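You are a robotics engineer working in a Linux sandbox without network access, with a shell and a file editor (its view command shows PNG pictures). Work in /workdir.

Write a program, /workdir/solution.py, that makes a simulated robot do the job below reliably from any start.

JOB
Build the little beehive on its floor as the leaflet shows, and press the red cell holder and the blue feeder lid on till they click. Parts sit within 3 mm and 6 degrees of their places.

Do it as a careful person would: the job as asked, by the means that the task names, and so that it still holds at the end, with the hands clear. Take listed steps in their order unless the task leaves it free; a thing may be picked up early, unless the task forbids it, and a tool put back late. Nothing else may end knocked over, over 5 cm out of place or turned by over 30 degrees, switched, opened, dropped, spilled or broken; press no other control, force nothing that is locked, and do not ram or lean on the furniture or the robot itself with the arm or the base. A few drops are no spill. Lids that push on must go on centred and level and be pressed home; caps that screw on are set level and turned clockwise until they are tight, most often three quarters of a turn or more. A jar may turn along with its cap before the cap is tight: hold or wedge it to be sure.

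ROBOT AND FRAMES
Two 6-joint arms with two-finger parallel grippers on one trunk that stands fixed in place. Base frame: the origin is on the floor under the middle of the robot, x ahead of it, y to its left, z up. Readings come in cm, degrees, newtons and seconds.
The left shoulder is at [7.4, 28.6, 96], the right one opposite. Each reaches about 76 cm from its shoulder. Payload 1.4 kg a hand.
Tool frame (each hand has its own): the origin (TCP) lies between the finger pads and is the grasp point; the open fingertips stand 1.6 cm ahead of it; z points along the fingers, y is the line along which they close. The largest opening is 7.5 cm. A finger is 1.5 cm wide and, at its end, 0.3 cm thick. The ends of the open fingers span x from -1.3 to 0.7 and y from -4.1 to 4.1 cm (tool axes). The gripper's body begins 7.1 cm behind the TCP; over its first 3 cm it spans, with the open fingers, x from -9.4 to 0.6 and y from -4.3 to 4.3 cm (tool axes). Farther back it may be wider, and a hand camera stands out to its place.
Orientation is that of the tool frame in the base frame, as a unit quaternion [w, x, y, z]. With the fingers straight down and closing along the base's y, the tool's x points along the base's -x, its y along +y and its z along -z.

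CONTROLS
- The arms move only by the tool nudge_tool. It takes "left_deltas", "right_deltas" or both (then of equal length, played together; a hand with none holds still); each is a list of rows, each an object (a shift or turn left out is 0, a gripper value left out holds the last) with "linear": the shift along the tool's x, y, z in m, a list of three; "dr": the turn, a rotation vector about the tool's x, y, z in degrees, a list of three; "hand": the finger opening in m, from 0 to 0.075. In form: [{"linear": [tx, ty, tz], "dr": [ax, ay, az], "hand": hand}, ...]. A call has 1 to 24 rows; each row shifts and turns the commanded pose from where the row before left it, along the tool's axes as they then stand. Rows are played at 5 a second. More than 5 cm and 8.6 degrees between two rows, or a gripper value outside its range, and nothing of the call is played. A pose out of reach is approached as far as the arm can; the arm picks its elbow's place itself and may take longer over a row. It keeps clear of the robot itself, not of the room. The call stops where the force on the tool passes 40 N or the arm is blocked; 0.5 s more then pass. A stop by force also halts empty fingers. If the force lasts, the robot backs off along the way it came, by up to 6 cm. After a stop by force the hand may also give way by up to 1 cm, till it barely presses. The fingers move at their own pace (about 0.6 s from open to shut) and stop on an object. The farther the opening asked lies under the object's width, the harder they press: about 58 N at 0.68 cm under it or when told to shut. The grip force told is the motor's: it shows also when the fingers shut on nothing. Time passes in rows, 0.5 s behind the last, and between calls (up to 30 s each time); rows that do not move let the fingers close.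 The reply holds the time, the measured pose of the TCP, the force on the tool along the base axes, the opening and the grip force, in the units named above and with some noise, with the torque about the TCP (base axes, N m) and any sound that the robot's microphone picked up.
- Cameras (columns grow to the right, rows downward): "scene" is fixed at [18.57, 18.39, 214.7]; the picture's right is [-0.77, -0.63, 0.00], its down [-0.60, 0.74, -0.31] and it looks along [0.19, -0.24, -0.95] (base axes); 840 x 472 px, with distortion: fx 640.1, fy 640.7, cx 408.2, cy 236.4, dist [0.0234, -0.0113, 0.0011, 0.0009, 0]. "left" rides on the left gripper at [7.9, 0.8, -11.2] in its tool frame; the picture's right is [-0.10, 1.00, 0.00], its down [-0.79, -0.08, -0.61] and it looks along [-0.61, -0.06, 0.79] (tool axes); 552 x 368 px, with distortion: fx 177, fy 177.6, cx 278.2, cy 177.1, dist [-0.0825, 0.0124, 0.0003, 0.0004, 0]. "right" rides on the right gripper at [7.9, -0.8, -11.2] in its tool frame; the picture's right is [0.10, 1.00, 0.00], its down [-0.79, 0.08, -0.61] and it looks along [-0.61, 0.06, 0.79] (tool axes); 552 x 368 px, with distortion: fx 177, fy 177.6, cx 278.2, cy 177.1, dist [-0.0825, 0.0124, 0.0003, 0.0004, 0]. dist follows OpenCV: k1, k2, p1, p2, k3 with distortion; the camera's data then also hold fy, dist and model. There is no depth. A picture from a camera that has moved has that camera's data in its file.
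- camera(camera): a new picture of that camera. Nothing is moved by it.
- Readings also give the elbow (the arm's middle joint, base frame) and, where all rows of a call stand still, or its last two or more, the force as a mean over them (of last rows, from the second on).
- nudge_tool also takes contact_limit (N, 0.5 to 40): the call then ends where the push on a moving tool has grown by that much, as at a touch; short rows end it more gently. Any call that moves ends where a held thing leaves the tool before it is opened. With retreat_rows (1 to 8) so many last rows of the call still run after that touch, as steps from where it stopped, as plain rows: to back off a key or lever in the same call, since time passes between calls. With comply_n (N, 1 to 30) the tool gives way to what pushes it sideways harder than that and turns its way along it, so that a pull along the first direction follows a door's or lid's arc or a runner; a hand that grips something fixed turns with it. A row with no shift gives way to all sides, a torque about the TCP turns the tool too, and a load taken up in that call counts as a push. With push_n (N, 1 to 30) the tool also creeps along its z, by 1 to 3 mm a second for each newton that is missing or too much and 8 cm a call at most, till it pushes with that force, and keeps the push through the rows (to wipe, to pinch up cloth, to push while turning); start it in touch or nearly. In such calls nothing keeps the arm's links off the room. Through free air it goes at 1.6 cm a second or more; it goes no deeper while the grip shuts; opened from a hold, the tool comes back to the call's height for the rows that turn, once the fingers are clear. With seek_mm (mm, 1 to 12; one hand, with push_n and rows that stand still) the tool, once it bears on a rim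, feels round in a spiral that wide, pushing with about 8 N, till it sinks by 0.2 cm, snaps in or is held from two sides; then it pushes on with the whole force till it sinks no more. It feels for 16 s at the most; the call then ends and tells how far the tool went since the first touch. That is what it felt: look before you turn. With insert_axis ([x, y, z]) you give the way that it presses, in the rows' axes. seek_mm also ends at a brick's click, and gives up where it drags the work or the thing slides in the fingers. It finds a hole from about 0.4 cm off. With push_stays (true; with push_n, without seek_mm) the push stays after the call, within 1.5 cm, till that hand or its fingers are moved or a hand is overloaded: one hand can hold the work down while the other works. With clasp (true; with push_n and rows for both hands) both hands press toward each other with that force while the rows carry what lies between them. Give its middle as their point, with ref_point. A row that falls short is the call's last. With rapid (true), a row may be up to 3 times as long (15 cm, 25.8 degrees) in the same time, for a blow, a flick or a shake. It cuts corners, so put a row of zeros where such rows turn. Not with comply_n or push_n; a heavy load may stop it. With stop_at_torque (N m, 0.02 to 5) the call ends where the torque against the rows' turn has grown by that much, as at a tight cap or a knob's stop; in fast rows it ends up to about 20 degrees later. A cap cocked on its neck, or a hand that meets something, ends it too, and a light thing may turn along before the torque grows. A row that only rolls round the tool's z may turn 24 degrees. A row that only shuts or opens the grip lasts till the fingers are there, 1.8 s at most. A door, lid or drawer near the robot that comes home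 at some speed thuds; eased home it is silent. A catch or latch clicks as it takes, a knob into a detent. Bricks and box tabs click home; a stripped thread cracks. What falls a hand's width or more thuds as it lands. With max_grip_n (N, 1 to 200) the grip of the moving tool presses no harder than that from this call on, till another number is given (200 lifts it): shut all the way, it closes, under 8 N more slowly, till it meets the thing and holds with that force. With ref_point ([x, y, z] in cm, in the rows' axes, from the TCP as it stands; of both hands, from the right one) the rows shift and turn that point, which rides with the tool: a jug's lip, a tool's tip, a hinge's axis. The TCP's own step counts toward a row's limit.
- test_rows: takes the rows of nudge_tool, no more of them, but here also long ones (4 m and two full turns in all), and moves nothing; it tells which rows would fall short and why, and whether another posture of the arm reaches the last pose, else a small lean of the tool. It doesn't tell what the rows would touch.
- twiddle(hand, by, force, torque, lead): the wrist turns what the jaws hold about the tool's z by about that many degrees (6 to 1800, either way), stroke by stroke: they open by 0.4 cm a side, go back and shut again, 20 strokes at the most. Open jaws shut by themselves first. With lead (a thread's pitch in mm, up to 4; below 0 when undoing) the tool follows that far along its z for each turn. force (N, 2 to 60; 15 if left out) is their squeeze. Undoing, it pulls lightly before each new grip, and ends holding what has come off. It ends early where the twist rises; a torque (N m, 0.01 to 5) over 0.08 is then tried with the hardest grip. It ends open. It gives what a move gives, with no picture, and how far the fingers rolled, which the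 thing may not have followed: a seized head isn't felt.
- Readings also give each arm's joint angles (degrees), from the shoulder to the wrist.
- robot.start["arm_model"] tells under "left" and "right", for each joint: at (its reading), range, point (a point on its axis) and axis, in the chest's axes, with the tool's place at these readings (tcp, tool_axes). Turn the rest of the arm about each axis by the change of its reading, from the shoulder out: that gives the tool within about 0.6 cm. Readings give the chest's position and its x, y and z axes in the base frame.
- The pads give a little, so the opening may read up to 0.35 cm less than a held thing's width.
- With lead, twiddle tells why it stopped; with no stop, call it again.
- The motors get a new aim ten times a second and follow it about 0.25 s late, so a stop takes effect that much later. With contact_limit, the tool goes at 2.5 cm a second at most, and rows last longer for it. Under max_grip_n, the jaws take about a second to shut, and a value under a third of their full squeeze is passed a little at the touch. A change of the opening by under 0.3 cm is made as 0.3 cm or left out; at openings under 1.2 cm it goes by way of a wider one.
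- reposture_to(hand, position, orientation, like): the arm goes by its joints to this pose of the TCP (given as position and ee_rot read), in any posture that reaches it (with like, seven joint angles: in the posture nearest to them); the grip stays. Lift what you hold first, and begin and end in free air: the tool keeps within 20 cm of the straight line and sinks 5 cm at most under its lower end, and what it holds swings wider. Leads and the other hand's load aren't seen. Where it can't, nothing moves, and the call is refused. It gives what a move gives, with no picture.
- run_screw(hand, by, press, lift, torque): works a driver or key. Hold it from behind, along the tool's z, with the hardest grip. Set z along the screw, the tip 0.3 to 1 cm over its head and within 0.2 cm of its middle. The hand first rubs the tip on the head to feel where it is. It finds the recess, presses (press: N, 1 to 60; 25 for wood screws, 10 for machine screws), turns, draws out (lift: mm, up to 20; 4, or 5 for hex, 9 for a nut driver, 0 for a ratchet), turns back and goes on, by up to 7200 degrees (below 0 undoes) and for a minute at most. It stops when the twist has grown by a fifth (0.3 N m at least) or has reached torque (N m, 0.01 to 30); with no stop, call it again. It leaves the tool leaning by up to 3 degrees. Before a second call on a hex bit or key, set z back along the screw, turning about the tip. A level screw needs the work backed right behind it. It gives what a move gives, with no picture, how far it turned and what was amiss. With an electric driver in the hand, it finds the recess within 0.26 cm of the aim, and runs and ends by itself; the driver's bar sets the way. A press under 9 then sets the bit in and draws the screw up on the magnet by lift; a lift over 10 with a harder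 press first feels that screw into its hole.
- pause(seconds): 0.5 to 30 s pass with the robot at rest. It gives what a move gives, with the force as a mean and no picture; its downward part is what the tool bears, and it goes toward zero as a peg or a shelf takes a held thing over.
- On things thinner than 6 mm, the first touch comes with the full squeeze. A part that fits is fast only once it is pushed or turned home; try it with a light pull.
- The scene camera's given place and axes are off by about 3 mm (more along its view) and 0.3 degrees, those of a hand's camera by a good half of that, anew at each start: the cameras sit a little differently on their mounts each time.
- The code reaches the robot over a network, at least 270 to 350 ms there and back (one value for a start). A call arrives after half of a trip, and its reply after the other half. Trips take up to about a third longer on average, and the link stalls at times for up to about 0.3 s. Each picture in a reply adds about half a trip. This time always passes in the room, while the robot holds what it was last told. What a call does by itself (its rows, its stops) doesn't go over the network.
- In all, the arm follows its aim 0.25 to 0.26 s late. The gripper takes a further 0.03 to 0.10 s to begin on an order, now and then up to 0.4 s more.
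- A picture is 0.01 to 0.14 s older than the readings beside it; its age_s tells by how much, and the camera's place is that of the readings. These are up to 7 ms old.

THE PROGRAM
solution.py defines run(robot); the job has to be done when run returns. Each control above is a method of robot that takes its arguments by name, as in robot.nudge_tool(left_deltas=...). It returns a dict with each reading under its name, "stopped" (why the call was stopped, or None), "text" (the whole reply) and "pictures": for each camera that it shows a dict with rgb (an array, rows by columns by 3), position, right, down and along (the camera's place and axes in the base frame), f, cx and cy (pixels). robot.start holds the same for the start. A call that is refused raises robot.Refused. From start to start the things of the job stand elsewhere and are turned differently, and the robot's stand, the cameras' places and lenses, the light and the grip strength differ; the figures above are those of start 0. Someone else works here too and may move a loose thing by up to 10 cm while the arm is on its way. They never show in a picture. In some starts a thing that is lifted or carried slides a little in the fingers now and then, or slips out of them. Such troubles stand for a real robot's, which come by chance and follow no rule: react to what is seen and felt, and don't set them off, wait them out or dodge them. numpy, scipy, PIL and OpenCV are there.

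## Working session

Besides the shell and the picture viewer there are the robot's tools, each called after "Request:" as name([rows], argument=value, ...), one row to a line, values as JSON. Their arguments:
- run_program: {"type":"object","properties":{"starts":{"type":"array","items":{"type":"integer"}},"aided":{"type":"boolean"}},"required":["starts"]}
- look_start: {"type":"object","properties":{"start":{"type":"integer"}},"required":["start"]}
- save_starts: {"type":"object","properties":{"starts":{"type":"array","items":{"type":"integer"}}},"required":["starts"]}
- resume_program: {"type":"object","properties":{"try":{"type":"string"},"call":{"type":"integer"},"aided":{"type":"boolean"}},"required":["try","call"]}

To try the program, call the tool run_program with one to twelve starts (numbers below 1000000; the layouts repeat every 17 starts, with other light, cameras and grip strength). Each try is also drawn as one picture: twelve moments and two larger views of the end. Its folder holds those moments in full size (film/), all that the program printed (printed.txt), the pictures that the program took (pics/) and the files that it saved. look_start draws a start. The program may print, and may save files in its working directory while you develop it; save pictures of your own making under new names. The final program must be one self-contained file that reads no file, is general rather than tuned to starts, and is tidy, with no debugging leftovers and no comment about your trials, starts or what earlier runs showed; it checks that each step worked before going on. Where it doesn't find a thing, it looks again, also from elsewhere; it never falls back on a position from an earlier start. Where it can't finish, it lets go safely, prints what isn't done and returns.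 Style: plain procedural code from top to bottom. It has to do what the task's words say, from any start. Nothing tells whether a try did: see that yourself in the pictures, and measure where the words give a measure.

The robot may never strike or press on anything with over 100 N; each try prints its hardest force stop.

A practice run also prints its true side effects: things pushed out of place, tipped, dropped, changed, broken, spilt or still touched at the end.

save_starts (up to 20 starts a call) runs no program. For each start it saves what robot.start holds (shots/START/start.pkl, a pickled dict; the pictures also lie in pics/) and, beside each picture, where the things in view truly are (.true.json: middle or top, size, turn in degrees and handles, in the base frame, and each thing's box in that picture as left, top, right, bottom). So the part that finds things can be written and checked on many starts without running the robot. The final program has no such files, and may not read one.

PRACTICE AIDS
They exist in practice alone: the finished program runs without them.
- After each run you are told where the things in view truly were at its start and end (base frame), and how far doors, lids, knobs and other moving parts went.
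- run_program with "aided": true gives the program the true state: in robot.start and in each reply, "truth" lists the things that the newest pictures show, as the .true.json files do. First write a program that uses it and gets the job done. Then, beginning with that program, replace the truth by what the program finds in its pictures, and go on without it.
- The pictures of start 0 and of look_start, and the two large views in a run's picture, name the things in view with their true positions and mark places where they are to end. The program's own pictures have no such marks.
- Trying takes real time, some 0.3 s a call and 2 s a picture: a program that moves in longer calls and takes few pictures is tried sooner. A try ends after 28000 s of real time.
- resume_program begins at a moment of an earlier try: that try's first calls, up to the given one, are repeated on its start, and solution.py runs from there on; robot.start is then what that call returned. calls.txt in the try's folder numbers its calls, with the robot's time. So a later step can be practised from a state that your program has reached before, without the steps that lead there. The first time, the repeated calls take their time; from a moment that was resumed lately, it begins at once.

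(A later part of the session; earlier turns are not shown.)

Request:
run_program(starts=[1,2,9,16,11,4,7,10], aided=true)

```text
start 1: the program ran to its end; ended at 279 s after 128 calls; force stops 0; side effects: none; picture: runs/016_start1/film.png
truly, at the start (base frame, cm): hive floor middle [62.2, -10.4, 75.9], turned 12.0 degrees; floor grille middle [37.6, -0.6, 74.8], turned -87.0 degrees; entrance block middle [31.5, 8.1, 74.8], turned 83.0 degrees; brood box middle [62.2, -31.7, 78.9], turned -79.0 degrees; comb frame middle [40.1, -19.6, 79.0], turned -88.0 degrees; comb frame middle [40.2, -23.0, 79.0], turned -88.0 degrees; comb frame middle [40.4, -29.8, 79.0], turned -88.0 degrees; comb frame middle [40.5, -33.2, 79.0], turned -88.0 degrees; dummy board middle [40.3, -26.4, 79.0], turned -88.0 degrees; crown board middle [41.0, 17.0, 75.2], turned -90.0 degrees; feeder dish middle [35.4, -10.8, 75.5], turned -98.0 degrees; feeder cup middle [50.0, -26.2, 74.9], turned 16.0 degrees; hive roof middle [60.0, 19.7, 77.9], turned -72.0 degrees; queen cell holder middle [46.2, 2.9, 75.0], turned -39.0 degrees; feeder lid middle [42.7, 31.5, 74.9], turned 154.0 degrees; frame stand middle [40.3, -26.4, 78.1], turned -88.0 degrees
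truly, at the end (base frame, cm): hive floor middle [62.2, -10.4, 75.9], turned 12.0 degrees; floor grille middle [56.9, 37.4, 74.8], turned 0.0 degrees; entrance block middle [31.5, 8.1, 74.8], turned 83.0 degrees; brood box middle [62.2, -31.7, 78.9], turned -79.0 degrees; comb frame middle [40.1, -19.6, 79.0], turned -88.0 degrees; comb frame middle [40.2, -23.0, 79.0], turned -88.0 degrees; comb frame middle [40.4, -29.8, 79.0], turned -88.0 degrees; comb frame middle [40.5, -33.2, 79.0], turned -88.0 degrees; dummy board middle [40.3, -26.4, 79.0], turned -88.0 degrees; crown board middle [41.0, 17.0, 75.2], turned -90.0 degrees; feeder dish middle [34.3, 32.1, 75.5], turned -95.0 degrees; feeder cup middle [50.0, -26.2, 74.9], turned 16.0 degrees; hive roof middle [60.0, 19.7, 77.9], turned -72.0 degrees; queen cell holder middle [51.9, -37.5, 75.0], turned -91.0 degrees; feeder lid middle [42.7, 31.5, 74.9], turned 154.0 degrees; frame stand middle [40.3, -26.4, 78.1], turned -88.0 degrees
Setback: no hand can take the floor
Setback: no hand can take the floor
Setback: no hand can take the floor
Setback: no hand can take the floor
Setback: no hand can take the floor
Setback: no hand can take the floor
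Setback: no hand can take the floor
Setback: no hand can take the floor
Not done: grille, block, box, frame 1, frame 2, frame 3, frame 4, dummy, crown, holder, dish, cup, lid, roof
built 0 cpu 76

start 2: the program ran to its end; ended at 1903 s after 951 calls; force stops 0; side effects: none; picture: runs/016_start2/film.png
truly, at the start (base frame, cm): hive floor middle [59.9, -7.8, 75.9], turned 87.0 degrees; floor grille middle [32.3, 0.8, 74.8], turned -18.0 degrees; entrance block middle [41.7, -5.6, 74.8], turned -93.0 degrees; brood box middle [58.4, -31.6, 78.9], turned -167.0 degrees; comb frame middle [39.4, -21.8, 79.0], turned -90.0 degrees; comb frame middle [39.4, -25.2, 79.0], turned -90.0 degrees; comb frame middle [39.4, -32.0, 79.0], turned -90.0 degrees; comb frame middle [39.4, -35.4, 79.0], turned -90.0 degrees; dummy board middle [39.4, -28.6, 79.0], turned -90.0 degrees; crown board middle [36.5, 19.5, 75.2], turned -85.0 degrees; feeder dish middle [30.6, -13.1, 75.5], turned -96.0 degrees; feeder cup middle [46.4, -8.3, 74.9], turned -90.0 degrees; hive roof middle [60.4, 27.7, 77.9], turned 107.0 degrees; queen cell holder middle [47.7, -0.4, 75.0], turned -24.0 degrees; feeder lid middle [34.0, 36.8, 74.9], turned 70.0 degrees; frame stand middle [39.4, -28.6, 78.1], turned -90.0 degrees
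truly, at the end (base frame, cm): hive floor middle [43.6, -1.7, 75.9], turned 120.0 degrees; brood box middle [42.3, -2.4, 81.9], turned -60.0 degrees; hive roof middle [42.3, -2.6, 89.3], turned 119.0 degrees; frame stand middle [39.5, -28.7, 78.1], turned -90.0 degrees; cream spout middle [51.4, 49.0, 76.2], turned -90.0 degrees
Setback: the holder doesn't sit right
Setback: the holder doesn't sit right
Setback: the holder doesn't sit right
SKIP holder
built 14 cpu 259

start 9: the program ran to its end; ended at 3266 s after 1518 calls; force stops 0; side effects: hive dish is still touched; picture: runs/016_start9/film.png
truly, at the start (base frame, cm): hive floor middle [48.3, -5.9, 75.9], turned -80.0 degrees; floor grille middle [33.7, -0.9, 74.8], turned -87.0 degrees; entrance block middle [64.3, -10.5, 74.8], turned -94.0 degrees; brood box middle [56.3, -27.5, 78.9], turned 2.0 degrees; comb frame middle [38.4, -23.1, 79.0], turned -88.0 degrees; comb frame middle [38.5, -26.5, 79.0], turned -88.0 degrees; comb frame middle [38.7, -33.3, 79.0], turned -88.0 degrees; comb frame middle [38.8, -36.7, 79.0], turned -88.0 degrees; dummy board middle [38.6, -29.9, 79.0], turned -88.0 degrees; crown board middle [36.0, 15.3, 75.2], turned 6.0 degrees; feeder dish middle [29.9, -14.6, 75.5], turned -111.0 degrees; feeder cup middle [49.0, -38.3, 74.9], turned 155.0 degrees; hive roof middle [54.9, 20.6, 77.9], turned -89.0 degrees; queen cell holder middle [28.3, -31.2, 75.0], turned -65.0 degrees; feeder lid middle [37.6, 36.8, 74.9], turned 120.0 degrees; frame stand middle [38.6, -29.9, 78.1], turned -88.0 degrees
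truly, at the end (base frame, cm): hive floor middle [48.4, -6.1, 75.9], turned -79.0 degrees; entrance block middle [43.9, -7.0, 76.2], turned -79.0 degrees; brood box middle [49.9, -5.8, 81.9], turned 101.0 degrees; comb frame middle [49.4, -2.8, 82.1], turned -79.0 degrees; comb frame middle [49.9, -5.9, 82.1], turned -79.0 degrees; comb frame middle [50.5, -8.7, 82.1], turned -79.0 degrees; comb frame middle [51.1, -11.6, 82.1], turned -79.0 degrees; dummy board middle [48.8, 0.0, 82.1], turned -79.0 degrees; crown board middle [51.1, -4.2, 87.6], turned 112.0 degrees; feeder dish middle [50.6, -9.1, 88.6], turned -101.0 degrees; feeder cup middle [49.0, -38.3, 74.9], turned 155.0 degrees; hive roof middle [54.9, 20.6, 77.9], turned -89.0 degrees; queen cell holder middle [49.3, -0.7, 88.4], turned -50.0 degrees; frame stand middle [38.7, -29.9, 78.1], turned -88.0 degrees; beehive leaflet middle [77.2, -17.6, 87.3], turned -90.0 degrees
Setback: the block won't go in
Setback: the holder doesn't sit right
Setback: the crown isn't where it was expected
Setback: the crown isn't where it was expected
Setback: the holder won't go in
Setback: the holder doesn't sit right
SKIP holder
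Setback: the dish won't go in
Setback: the dish won't go in
Setback: the dish won't go in
Setback: the dish won't go in
Setback: the dish won't go in
Setback: the dish won't go in
aborted
built 10 cpu 734

start 16: the program ran to its end; ended at 1546 s after 819 calls; force stops 0; side effects: none; picture: runs/016_start16/film.png
truly, at the start (base frame, cm): hive floor middle [62.4, -8.9, 75.9], turned 11.0 degrees; floor grille middle [36.8, 0.9, 74.8], turned -89.0 degrees; entrance block middle [45.9, -4.5, 74.8], turned -116.0 degrees; brood box middle [64.8, -30.6, 78.9], turned -83.0 degrees; comb frame middle [42.0, -23.5, 79.0], turned -84.0 degrees; comb frame middle [42.4, -26.8, 79.0], turned -84.0 degrees; comb frame middle [43.1, -33.6, 79.0], turned -84.0 degrees; comb frame middle [43.5, -37.0, 79.0], turned -84.0 degrees; dummy board middle [42.8, -30.2, 79.0], turned -84.0 degrees; crown board middle [40.5, 17.8, 75.2], turned 83.0 degrees; feeder dish middle [38.0, -14.0, 75.5], turned -69.0 degrees; feeder cup middle [32.1, -32.8, 74.9], turned 71.0 degrees; hive roof middle [60.4, 10.8, 77.9], turned 180.0 degrees; queen cell holder middle [47.9, -16.4, 75.0], turned -180.0 degrees; feeder lid middle [44.8, 35.5, 74.9], turned -97.0 degrees; frame stand middle [42.8, -30.2, 78.1], turned -84.0 degrees
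truly, at the end (base frame, cm): hive floor middle [38.4, -8.1, 75.9], turned -89.0 degrees; floor grille middle [39.9, -8.2, 75.6], turned -89.0 degrees; entrance block middle [55.2, -19.9, 74.8], turned 91.0 degrees; brood box middle [64.8, -30.6, 78.9], turned -83.0 degrees; comb frame middle [42.0, -23.5, 79.0], turned -84.0 degrees; comb frame middle [42.4, -26.8, 79.0], turned -84.0 degrees; comb frame middle [43.1, -33.6, 79.0], turned -84.0 degrees; comb frame middle [43.5, -37.0, 79.0], turned -84.0 degrees; dummy board middle [42.8, -30.2, 79.0], turned -84.0 degrees; crown board middle [40.5, 17.8, 75.2], turned 83.0 degrees; feeder dish middle [34.0, 35.1, 75.5], turned -175.0 degrees; feeder cup middle [32.1, -32.8, 74.9], turned 71.0 degrees; hive roof middle [60.4, 10.8, 77.9], turned 180.0 degrees; queen cell holder middle [52.5, 24.8, 75.0], turned -162.0 degrees; feeder lid middle [44.8, 35.5, 74.9], turned -97.0 degrees; frame stand middle [42.8, -30.2, 78.1], turned -84.0 degrees
Setback: the grille isn't where it was expected
Setback: the block won't go in
Setback: the block won't go in
Setback: the block won't go in
Setback: the block won't go in
Setback: the block won't go in
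Setback: the block won't go in
Setback: the block won't go in
Setback: the block won't go in
Not done: block, box, frame 1, frame 2, frame 3, frame 4, dummy, crown, holder, dish, cup, lid, roof
built 1 cpu 219

start 11: the program ran to its end; ended at 1039 s after 516 calls; force stops 0; side effects: none; picture: runs/016_start11/film.png
truly, at the start (base frame, cm): hive floor middle [62.8, -16.3, 75.9], turned -86.0 degrees; floor grille middle [42.7, -12.4, 74.8], turned -86.0 degrees; entrance block middle [50.7, -14.8, 74.8], turned -73.0 degrees; brood box middle [70.9, -40.9, 78.9], turned -90.0 degrees; comb frame middle [47.4, -32.6, 79.0], turned -85.0 degrees; comb frame middle [47.7, -36.0, 79.0], turned -85.0 degrees; comb frame middle [48.3, -42.8, 79.0], turned -85.0 degrees; comb frame middle [48.6, -46.1, 79.0], turned -85.0 degrees; dummy board middle [48.0, -39.4, 79.0], turned -85.0 degrees; crown board middle [44.5, 8.6, 75.2], turned -85.0 degrees; feeder dish middle [38.7, -24.0, 75.5], turned -133.0 degrees; feeder cup middle [37.5, -34.5, 74.9], turned 14.0 degrees; hive roof middle [63.0, 7.5, 77.9], turned -96.0 degrees; queen cell holder middle [48.7, -21.6, 75.0], turned -96.0 degrees; feeder lid middle [45.7, 24.9, 74.9], turned 88.0 degrees; frame stand middle [48.0, -39.4, 78.1], turned -85.0 degrees
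truly, at the end (base frame, cm): hive floor middle [44.5, -16.5, 75.9], turned -90.0 degrees; entrance block middle [40.1, -16.5, 76.2], turned 90.0 degrees; brood box middle [46.0, -16.4, 81.9], turned -90.0 degrees; comb frame middle [46.1, -13.4, 82.1], turned -90.0 degrees; comb frame middle [46.0, -16.4, 82.1], turned -90.0 degrees; comb frame middle [46.1, -19.3, 82.1], turned -90.0 degrees; comb frame middle [46.1, -22.4, 82.1], turned -90.0 degrees; dummy board middle [45.9, -10.4, 82.1], turned -90.0 degrees; crown board middle [44.5, 8.6, 75.2], turned -85.0 degrees; feeder dish middle [59.8, -33.0, 75.5], turned -77.0 degrees; feeder cup middle [37.5, -34.5, 74.9], turned 14.0 degrees; hive roof middle [63.0, 7.5, 77.9], turned -96.0 degrees; queen cell holder middle [59.5, -40.4, 75.0], turned -101.0 degrees; feeder lid middle [45.7, 24.9, 74.9], turned 88.0 degrees; bowl hood middle [44.0, 46.5, 77.4], turned -90.0 degrees; float middle [44.0, 37.0, 75.1], turned -90.0 degrees
Setback: the grille slipped out of the fingers
Setback: there is no room for the crown
Setback: there is no room for the crown
Setback: there is no room for the crown
SKIP crown
aborted
built 8 cpu 157

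start 4: the program ran to its end; ended at 1960 s after 955 calls; force stops 0; side effects: none; picture: runs/016_start4/film.png
truly, at the start (base frame, cm): hive floor middle [59.6, -13.2, 75.9], turned -85.0 degrees; floor grille middle [32.5, -5.5, 74.8], turned -90.0 degrees; entrance block middle [29.3, -20.3, 74.8], turned -127.0 degrees; brood box middle [56.1, -34.6, 78.9], turned 32.0 degrees; comb frame middle [36.7, -28.5, 79.0], turned -93.0 degrees; comb frame middle [36.5, -31.9, 79.0], turned -93.0 degrees; comb frame middle [36.1, -38.7, 79.0], turned -93.0 degrees; comb frame middle [35.9, -42.1, 79.0], turned -93.0 degrees; dummy board middle [36.3, -35.3, 79.0], turned -93.0 degrees; crown board middle [35.5, 11.5, 75.2], turned -80.0 degrees; feeder dish middle [40.0, -17.5, 75.5], turned -107.0 degrees; feeder cup middle [46.6, 4.2, 74.9], turned 171.0 degrees; hive roof middle [57.8, 16.3, 77.9], turned -174.0 degrees; queen cell holder middle [42.4, -5.5, 75.0], turned 86.0 degrees; feeder lid middle [37.9, 31.6, 74.9], turned -70.0 degrees; bowl hood middle [34.0, 51.5, 77.4], turned -90.0 degrees
truly, at the end (base frame, cm): hive floor middle [41.4, -11.4, 75.9], turned -76.0 degrees; entrance block middle [37.1, -12.4, 76.2], turned 104.0 degrees; brood box middle [42.9, -11.1, 81.9], turned 104.0 degrees; hive roof middle [43.0, -11.1, 89.3], turned 104.0 degrees; frame stand middle [36.4, -35.3, 78.1], turned -93.0 degrees; float middle [34.0, 42.0, 75.1], turned -90.0 degrees; bowl hood middle [34.0, 51.5, 77.4], turned -90.0 degrees; cream spout middle [51.4, 44.0, 76.2], turned -90.0 degrees; bowl base middle [34.0, 62.5, 78.6], turned -90.0 degrees
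Setback: the lid doesn't sit right
Setback: the roof won't go in
built 14 cpu 265

start 7: the program ran to its end; ended at 2034 s after 983 calls; force stops 0; side effects: hive dish on the floor; hive cup on the floor; hive lid is still touched; picture: runs/016_start7/film.png
truly, at the start (base frame, cm): hive floor middle [53.3, -12.8, 75.9], turned -171.0 degrees; floor grille middle [32.1, -7.6, 74.8], turned -83.0 degrees; entrance block middle [40.2, -6.6, 74.8], turned -90.0 degrees; brood box middle [62.3, -36.1, 78.9], turned 94.0 degrees; comb frame middle [45.1, -28.0, 79.0], turned -83.0 degrees; comb frame middle [45.6, -31.4, 79.0], turned -83.0 degrees; comb frame middle [46.4, -38.1, 79.0], turned -83.0 degrees; comb frame middle [46.8, -41.5, 79.0], turned -83.0 degrees; dummy board middle [46.0, -34.8, 79.0], turned -83.0 degrees; crown board middle [33.8, 11.4, 75.2], turned -87.0 degrees; feeder dish middle [28.1, -23.8, 75.5], turned -126.0 degrees; feeder cup middle [35.5, -20.0, 74.9], turned 94.0 degrees; hive roof middle [56.5, 11.3, 77.9], turned 93.0 degrees; queen cell holder middle [39.2, -13.7, 75.0], turned -99.0 degrees; feeder lid middle [35.2, 32.1, 74.9], turned -124.0 degrees; frame stand middle [46.0, -34.8, 78.1], turned -83.0 degrees
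truly, at the end (base frame, cm): hive floor middle [40.8, -10.3, 75.9], turned -60.0 degrees; entrance block middle [36.9, -12.4, 76.2], turned 119.0 degrees; brood box middle [42.1, -9.5, 81.9], turned 120.0 degrees; comb frame middle [45.1, -14.6, 82.1], turned -61.0 degrees; crown board middle [42.1, -9.4, 87.2], turned 119.0 degrees; feeder dish middle [27.5, -4.3, 1.5], turned 11.0 degrees; hive roof middle [56.5, 11.3, 77.9], turned 93.0 degrees; queen cell holder middle [39.8, -5.2, 87.1], turned -64.0 degrees; feeder lid middle [44.2, -14.7, 92.8], turned 120.0 degrees; frame stand middle [46.0, -34.7, 78.1], turned -83.0 degrees; beehive leaflet middle [81.5, -14.1, 87.3], turned -91.0 degrees
Setback: the fingers missed the grille
Setback: the right hand is blocked
Setback: the dish isn't where it was expected
Setback: the dish isn't where it was expected
Setback: there is no room for the cup
SKIP cup
Setback: the dish isn't where it was expected
Setback: the dish isn't where it was expected
Setback: the dish isn't where it was expected
Setback: the dish isn't where it was expected
Setback: the dish isn't where it was expected
Setback: the dish isn't where it was expected
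Setback: the dish isn't where it was expected
Setback: the dish isn't where it was expected
aborted
built 12 cpu 322

start 10: the program ran to its end; ended at 1790 s after 885 calls; force stops 0; side effects: none; picture: runs/016_start10/film.png
truly, at the start (base frame, cm): hive floor middle [53.0, -4.0, 75.9], turned -16.0 degrees; floor grille middle [32.6, -3.8, 74.8], turned 97.0 degrees; entrance block middle [39.4, -2.8, 74.8], turned -93.0 degrees; brood box middle [56.5, -30.1, 78.9], turned -92.0 degrees; comb frame middle [33.9, -23.5, 79.0], turned -86.0 degrees; comb frame middle [34.1, -26.8, 79.0], turned -86.0 degrees; comb frame middle [34.5, -33.6, 79.0], turned -86.0 degrees; comb frame middle [34.7, -37.0, 79.0], turned -86.0 degrees; dummy board middle [34.3, -30.2, 79.0], turned -86.0 degrees; crown board middle [36.5, 17.1, 75.2], turned -94.0 degrees; feeder dish middle [29.0, -15.8, 75.5], turned -88.0 degrees; feeder cup middle [43.4, -18.2, 74.9], turned 152.0 degrees; hive roof middle [56.1, 22.4, 77.9], turned -87.0 degrees; queen cell holder middle [44.8, -30.4, 75.0], turned 93.0 degrees; feeder lid middle [32.5, 33.7, 74.9], turned 56.0 degrees; frame stand middle [34.3, -30.2, 78.1], turned -86.0 degrees
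truly, at the end (base frame, cm): hive floor middle [34.3, -4.8, 75.9], turned -89.0 degrees; entrance block middle [29.8, -4.9, 76.2], turned -89.0 degrees; brood box middle [35.7, -4.7, 81.9], turned 91.0 degrees; hive roof middle [35.7, -4.6, 89.3], turned -90.0 degrees; frame stand middle [34.3, -30.2, 78.1], turned -86.0 degrees; float middle [34.0, 47.0, 75.1], turned -90.0 degrees; bowl hood middle [34.0, 56.5, 77.4], turned -90.0 degrees; cream spout middle [51.4, 49.0, 76.2], turned -90.0 degrees
Setback: the holder doesn't sit right
built 14 cpu 242
```

```bash
cd /workdir; echo "## 1"; grep -v creep runs/016_start1/trace.txt | grep -E "site|plan|TROUBLE|===|find floor" | cut -c1-160 | head -30; echo "## 11"; grep -v creep runs/016_start11/trace.txt | grep -E "site|plan crown|TROUBLE|find crown|EXC" | cut -c1-160 | head -30
```

```text
## 1
[7 7s] find floor 1 0.45 [61.93 -8.72 74.  ] 12
[14 25s] site [42. -6. 74.] -90.00000000000001 ['grille', 'dish', 'holder']
[14 25s] plan grille ('left', '1.4 pitch 22 open 3.5 0')
[14 25s] plan grille ('left', '1.3 pitch 22 open 3.5 0')
[14 25s] plan grille ('left', '1.5 pitch 30 open 3.5 0')
[14 25s] plan grille ('left', '1.5 pitch 30 open 3.5 0')
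[14 25s] plan grille ('left', '1.3 pitch 15 open 3.5 0')
[14 25s] plan grille ('left', '1.3 pitch 15 open 3.5 0')
[14 25s] plan grille ('left', '1.4 pitch 22 open 3.5 0')
[14 25s] plan grille ('left', '1.6 pitch 8 open 3.5 0')
[14 25s] plan grille ('left', '1.5 pitch 30 open 3.5 0')
[14 25s] plan grille ('left', '1.3 pitch 15 open 3.5 0')
[14 25s] plan grille ('left', '1.3 pitch 22 open 3.5 0')
[14 25s] plan grille ('left', '1.3 pitch 15 open 3.5 0')
[14 25s] plan grille ('left', '1.4 pitch 22 open 3.5 0')
[26 58s] === pick grille None
[39 88s] === set_down grille None
[39 88s] plan dish ('left', '1.9 pitch 45 open 7.5 0')
[39 88s] plan dish ('left', '1.1 pitch 22 open 7.5 0')
[39 88s] plan dish ('left', '1.1 pitch 22 open 7.5 0')
[39 88s] plan dish ('left', '1.1 pitch 22 open 7.5 0')
[39 88s] plan dish ('left', '1.1 pitch 22 open 7.5 0')
[39 88s] plan dish ('left', '1.1 pitch 22 open 7.5 0')
[39 88s] plan dish ('left', '1.1 pitch 22 open 7.5 0')
[39 88s] plan dish ('left', '1.1 pitch 22 open 7.5 0')
[39 88s] plan dish ('left', '1.1 pitch 22 open 7.5 0')
[51 114s] === pick dish None
[64 144s] === set_down dish None
[64 144s] plan holder ('right', '1.4 pitch 22 open 5.199999999999999 0')
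[64 144s] plan holder ('right', '4.0 pitch 38 open 5.199999999999999 0')
## 11
[7 9s] find crown 1 0.10 [47.56  9.19 74.  ] -86
[7 9s] find crown 3 0.53 [44.38  8.85 74.  ] -84
[14 29s] site [ 46. -16.  74.] -90.00000000000001 ['grille', 'dish', 'block', 'holder']
[29 73s] TROUBLE the grille slipped out of the fingers
[40 89s] site [ 46. -16.  74.] -90.00000000000001 ['dish', 'block', 'holder']
[496 1002s] plan crown None
[496 1002s] plan crown ('left', '0.7 pitch 8 open 3.7 0')
[496 1002s] plan crown ('left', '0.7 pitch 8 open 3.7 0')
[496 1002s] plan crown ('left', '0.7 pitch 8 open 3.7 0')
[496 1002s] plan crown ('left', '0.8 pitch 8 open 3.7 0')
[496 1002s] plan crown None
[496 1002s] plan crown None
[496 1002s] plan crown None
[496 1002s] plan crown None
[496 1002s] TROUBLE there is no room for the crown
[506 1021s] plan crown None
[506 1021s] plan crown ('left', '0.7 pitch 8 open 3.7 0')
[506 1021s] plan crown ('left', '0.8 pitch 8 open 3.7 0')
[506 1021s] plan crown ('left', '0.7 pitch 8 open 3.7 0')
[506 1021s] plan crown ('left', '0.7 pitch 8 open 3.7 0')
[506 1021s] plan crown None
[506 1021s] plan crown None
[506 1021s] plan crown None
[506 1021s] plan crown None
[506 1021s] TROUBLE there is no room for the crown
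[511 1030s] plan crown None
[511 1030s] plan crown ('left', '0.7 pitch 8 open 3.7 0')
[511 1030s] plan crown ('left', '0.8 pitch 8 open 3.7 0')
[511 1030s] plan crown ('left', '0.7 pitch 8 open 3.7 0')
[511 1030s] plan crown ('left', '0.7 pitch 8 open 3.7 0')
```

```bash
cd /workdir; echo "## 2"; awk '/=== build_in crown/,/SKIP/' runs/016_start2/trace.txt | grep -v creep | cut -c1-250 | sed 's/| floor n[^|]*//; s/| box n[^|]*//' | head -75
```

```text
## 2
[572 1153s] === build_in crown None
[572 1153s] plan holder ('right', '1.2 pitch 15 open 5.199999999999999 0')
[572 1153s] plan holder ('right', '1.2 pitch 15 open 5.199999999999999 0')
[575 1165s] travel left [ 15. -32. 110.  78.   0.   0.] err [ 0.31 -0.41 -0.78 -0.17  0.19  0.5 ]
[577 1170s] travel right [13. 42. 86. 32.  4. 10.] err [-0.37 -0.7   0.25  0.52 -0.7  -0.56]
[578 1170s] look 0.4s all 0.87 r:0.29,0.7 | holder n97 s0.98 c0.98 e0.95 d0.03,0.0
[580 1173s] look 0.2s all 0.81 r:0.07,0.1 | holder n93 s0.97 c0.99 e0.93 d0.04,0.0
[582 1178s] grip right 0 2.59 56.0
[584 1181s] look 0.3s all 0.83 r:0.06,0.1 | holder n84 s0.93 c0.94 e0.90 d0.27,1.7
[584 1181s] === pick holder None
[587 1194s] travel right [ 46.  36.  66.  63. -10. -59.] err [ 0.02 -1.54  1.65 -0.4   1.02  0.76]
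[589 1198s] travel left [  9.   8. 130.  10.  67. -29.] err [ 0.23  0.32 -0.9   0.93 -0.65  0.38]
[591 1198s] look 1.3s all 0.91 l:0.97,0.6 r:0.66,1.0 | holder n145 s0.79 c0.85 e0.79 d0.22,2.0 MISS [-1.03 -0.79  4.79 -3.54 -0.53  0.  ] | crown n547 s0.94 c0.53 e0.93 d0.05,0.1
[594 1204s] look 0.9s all 0.93 l:0.03,0.0 r:0.20,0.3 | holder n137 s0.91 c0.78 e0.89 d0.00,0.2 MISS [-0.22  0.3   1.55 -0.21 -0.28  0.  ] | crown n459 s0.94 c0.45 e0.94 d0.03,0.1
[596 1211s] poised holder miss 0.381 h 0.44
[598 1211s] look 0.9s all 0.90 l:0.03,0.1 r:0.19,0.1 | holder n133 s0.83 c0.75 e0.82 d0.01,0.1 MISS [ 0.09 -0.12  1.13  0.36 -0.62 -0.  ] | crown n451 s0.89 c0.47 e0.88 d0.02,0.1
[599 1216s] poised holder miss 0.219 h 0.50
[601 1216s] look 0.9s all 0.90 l:0.02,0.0 r:0.05,0.1 | holder n140 s0.84 c0.77 e0.82 d0.01,0.1 MISS [ 0.1   0.07  1.15  0.87 -0.55 -0.  ] | crown n441 s0.89 c0.49 e0.89 d0.01,0.1
[604 1220s] look 0.9s all 0.90 l:0.04,0.1 r:0.06,0.0 | holder n124 s0.85 c0.69 e0.83 d0.01,0.3 MISS [-0.03 -0.09  0.6   0.94  0.05 -0.  ] | crown n448 s0.90 c0.46 e0.89 d0.10,0.1
[604 1220s] === pass_rim holder None
[606 1227s] skipping the held press
[607 1228s] bear 0 [0.4, -0.6, 0.4] [39.52  2.08 89.61]
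[608 1230s] grip right 4.79 4.77 0.1
[612 1235s] look 0.9s all 0.94 l:0.03,0.1 r:0.09,0.1 | crown n489 s0.97 c0.53 e0.96 d0.03,0.0 | holder n166 s0.96 c0.85 e0.94 d0.03,1.1 MISS [-0.02 -0.08  0.53 -0.91 -0.79  0.  ]
[613 1239s] grip right 0 0.0 38.9
[616 1242s] look 0.9s all 0.92 l:0.01,0.0 r:0.09,0.1 | crown n453 s0.97 c0.43 e0.96 d0.02,0.0 | holder n161 s0.94 c0.85 e0.93 d0.01,0.2 MISS [-0.02 -0.09  0.53 -0.8  -0.91  0.  ]
[619 1246s] look 0.9s all 0.93 l:0.01,0.0 r:0.04,0.1 | crown n443 s0.96 c0.50 e0.95 d0.00,0.0 | holder n150 s0.95 c0.87 e0.93 d0.01,0.1 MISS [-0.02 -0.11  0.53 -0.72 -1.03 -0.  ]
[622 1254s] bear 9 [0.7, -0.3, 5.9] [39.62  2.22 90.17]
[623 1256s] bear 15 [0.9, -0.3, 12.9] [39.54  2.05 89.85]
[624 1258s] bear 20 [1.1, 0.4, 18.9] [39.53  2.   89.7 ]
[625 1259s] bear 25 [0.0, -0.7, 23.1] [39.37  1.87 89.38]
[626 1261s] bear 29 [1.2, 1.4, 26.5] [39.31  1.86 88.84]
[627 1263s] STOPPED nudge_tool stopped in row 3 (right hand): the arm was blocked (hand on something outside); the commanded pose is now the measured one
[627 1263s] TEXT stopped in row 3 (right hand): the arm was blocked (hand on something outside); the commanded pose is now the measured one
[628 1264s] RESYNC right
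[628 1264s] TROUBLE the right arm was hindered
[628 1264s] === press_home right None
[629 1265s] bear 0 [0.5, 0.4, 0.2] [39.92  1.9  90.18]
[632 1272s] grip right 7.5 7.49 0.0
[634 1272s] look 0.8s all 0.92 l:0.06,0.1 r:0.10,0.1 | crown n488 s0.98 c0.49 e0.92 d0.01,0.0 | holder n165 s0.76 c0.85 e0.76 d0.33,1.0 MISS [-0.06 -0.44  0.54  0.25 -1.11  0.  ]
[634 1272s] === press_on_top right None
[634 1272s] TROUBLE the holder doesn't sit right
[635 1275s] bear 0 [-1.1, -0.7, -0.1] [37.66 19.41 96.2 ]
[636 1277s] bear 0 [2.5, 2.2, 1.4] [39.87  1.88 94.95]
[638 1281s] travel left [ 15. -32. 110.  78.   0.   0.] err [-1.12 -0.31  0.25 -0.44 -0.78 -1.2 ]
[640 1287s] travel right [-15. -32. 110.  78.   0.   0.] err [ 0.38 -0.69  0.08 -0.53 -0.18 -0.11]
[643 1287s] look 1.6s all 0.91 l:0.57,0.4 r:0.96,1.5
[643 1287s] plan holder ('left', '1.1 pitch 15 open 5.199999999999999 0')
[643 1287s] plan holder ('left', '1.1 pitch 15 open 5.199999999999999 0')
[645 1296s] travel left [-39.  37.  65.  65.   5.  18.] err [ 0.11  0.01  0.32  0.01 -0.55 -0.52]
[646 1296s] look 0.6s all 0.91 l:0.85,1.2 | crown n323 s0.94 c0.49 e0.88 d0.04,0.1 | holder n99 s0.68 c0.90 e0.68 d0.26,1.5 MISS [-0.04 -0.21  0.42  1.73 -1.03 -0.  ]
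[649 1302s] look 0.4s all 0.91 l:0.05,0.2 | crown n305 s0.95 c0.37 e0.89 d0.01,0.0 | holder n100 s0.75 c0.87 e0.75 d0.10,0.0 MISS [-0.03 -0.14  0.36  1.7  -1.02  0.  ]
[652 1309s] grip left 0 2.59 55.9
[655 1314s] look 0.3s all 0.71 l:0.12,0.3 | holder n64 s0.83 c0.83 e0.81 d0.51,1.2 MISS [ 0.11 -0.49  4.34  2.15 -1.29 -0.  ]
[655 1314s] === pick holder None
[657 1320s] travel left [-38.  35.  69.  63.   9.  22.] err [-0.3  -0.35 -0.06  0.58 -0.56 -0.62]
[659 1325s] travel right [  2.  45.  70.  71. -67. -21.] err [-0.13 -1.09  0.87 -0.54  0.9  -0.08]
[661 1325s] look 1.2s all 0.91 l:0.12,0.2 r:1.04,1.4 | holder n121 s0.87 c0.83 e0.85 d0.46,6.5 MISS [-0.19  0.07  4.29  6.81 -0.36 -0.  ] | crown n675 s0.93 c0.49 e0.93 d0.02,0.4
[664 1330s] look 1.2s all 0.89 l:0.15,0.2 r:0.03,0.0 | holder n119 s0.83 c0.65 e0.82 d0.02,0.1 MISS [-0.01  0.15  1.39  0.65 -0.08 -0.  ] | crown n650 s0.93 c0.47 e0.92 d0.01,0.1
[665 1336s] poised holder miss 0.689 h 0.27
[667 1336s] look 1.0s all 0.90 l:0.02,0.1 r:0.01,0.0 | holder n115 s0.87 c0.58 e0.85 d0.06,0.2 MISS [-0.02 -0.07  0.9   0.94  0.21  0.  ] | crown n618 s0.94 c0.47 e0.93 d0.01,0.0
[670 1340s] look 1.0s all 0.90 l:0.03,0.1 r:0.01,0.0 | holder n88 s0.90 c0.55 e0.87 d0.04,0.0 MISS [-0.03 -0.12  0.54  1.38  0.48 -0.  ] | crown n608 s0.94 c0.45 e0.93 d0.02,0.0
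[670 1340s] === pass_rim holder None
[672 1346s] skipping the held press
[673 1348s] bear 0 [-0.8, -0.2, -1.4] [39.44  2.96 89.54]
[674 1349s] grip left 4.79 4.77 0.0
[678 1354s] look 1.0s all 0.92 l:0.08,0.1 r:0.05,0.1 | crown n659 s0.93 c0.48 e0.93 d0.01,0.0 | holder n153 s0.97 c0.83 e0.95 d0.15,0.9 MISS [-0.01 -0.03  0.5   0.1   0.36 -0.  ]
[679 1358s] grip left 0 0.0 41.8
[682 1361s] look 1.0s all 0.90 l:0.14,0.2 r:0.01,0.1 | crown n641 s0.91 c0.48 e0.92 d0.00,0.0 | holder n151 s0.97 c0.82 e0.95 d0.01,0.2 MISS [-0.01 -0.04  0.5   0.25  0.3   0.  ]
[686 1367s] look 1.1s all 0.89 l:0.16,0.2 r:0.02,0.1 | crown n632 s0.90 c0.46 e0.91 d0.00,0.0 | holder n137 s0.95 c0.79 e0.93 d0.02,0.1 MISS [-0.02 -0.05  0.49  0.32  0.29  0.  ]
[689 1376s] bear 9 [0.7, -0.3, 7.0] [40.26  2.2  90.29]
[690 1378s] bear 15 [-1.1, 0.2, 11.9] [40.25  2.25 90.16]
[691 1379s] bear 20 [-0.4, -1.5, 16.0] [40.33  2.44 89.99]
[692 1381s] bear 25 [-0.9, 0.4, 22.7] [40.14  2.56 89.74]
[693 1383s] bear 29 [0.1, -0.5, 25.7] [40.06  2.68 89.28]
```

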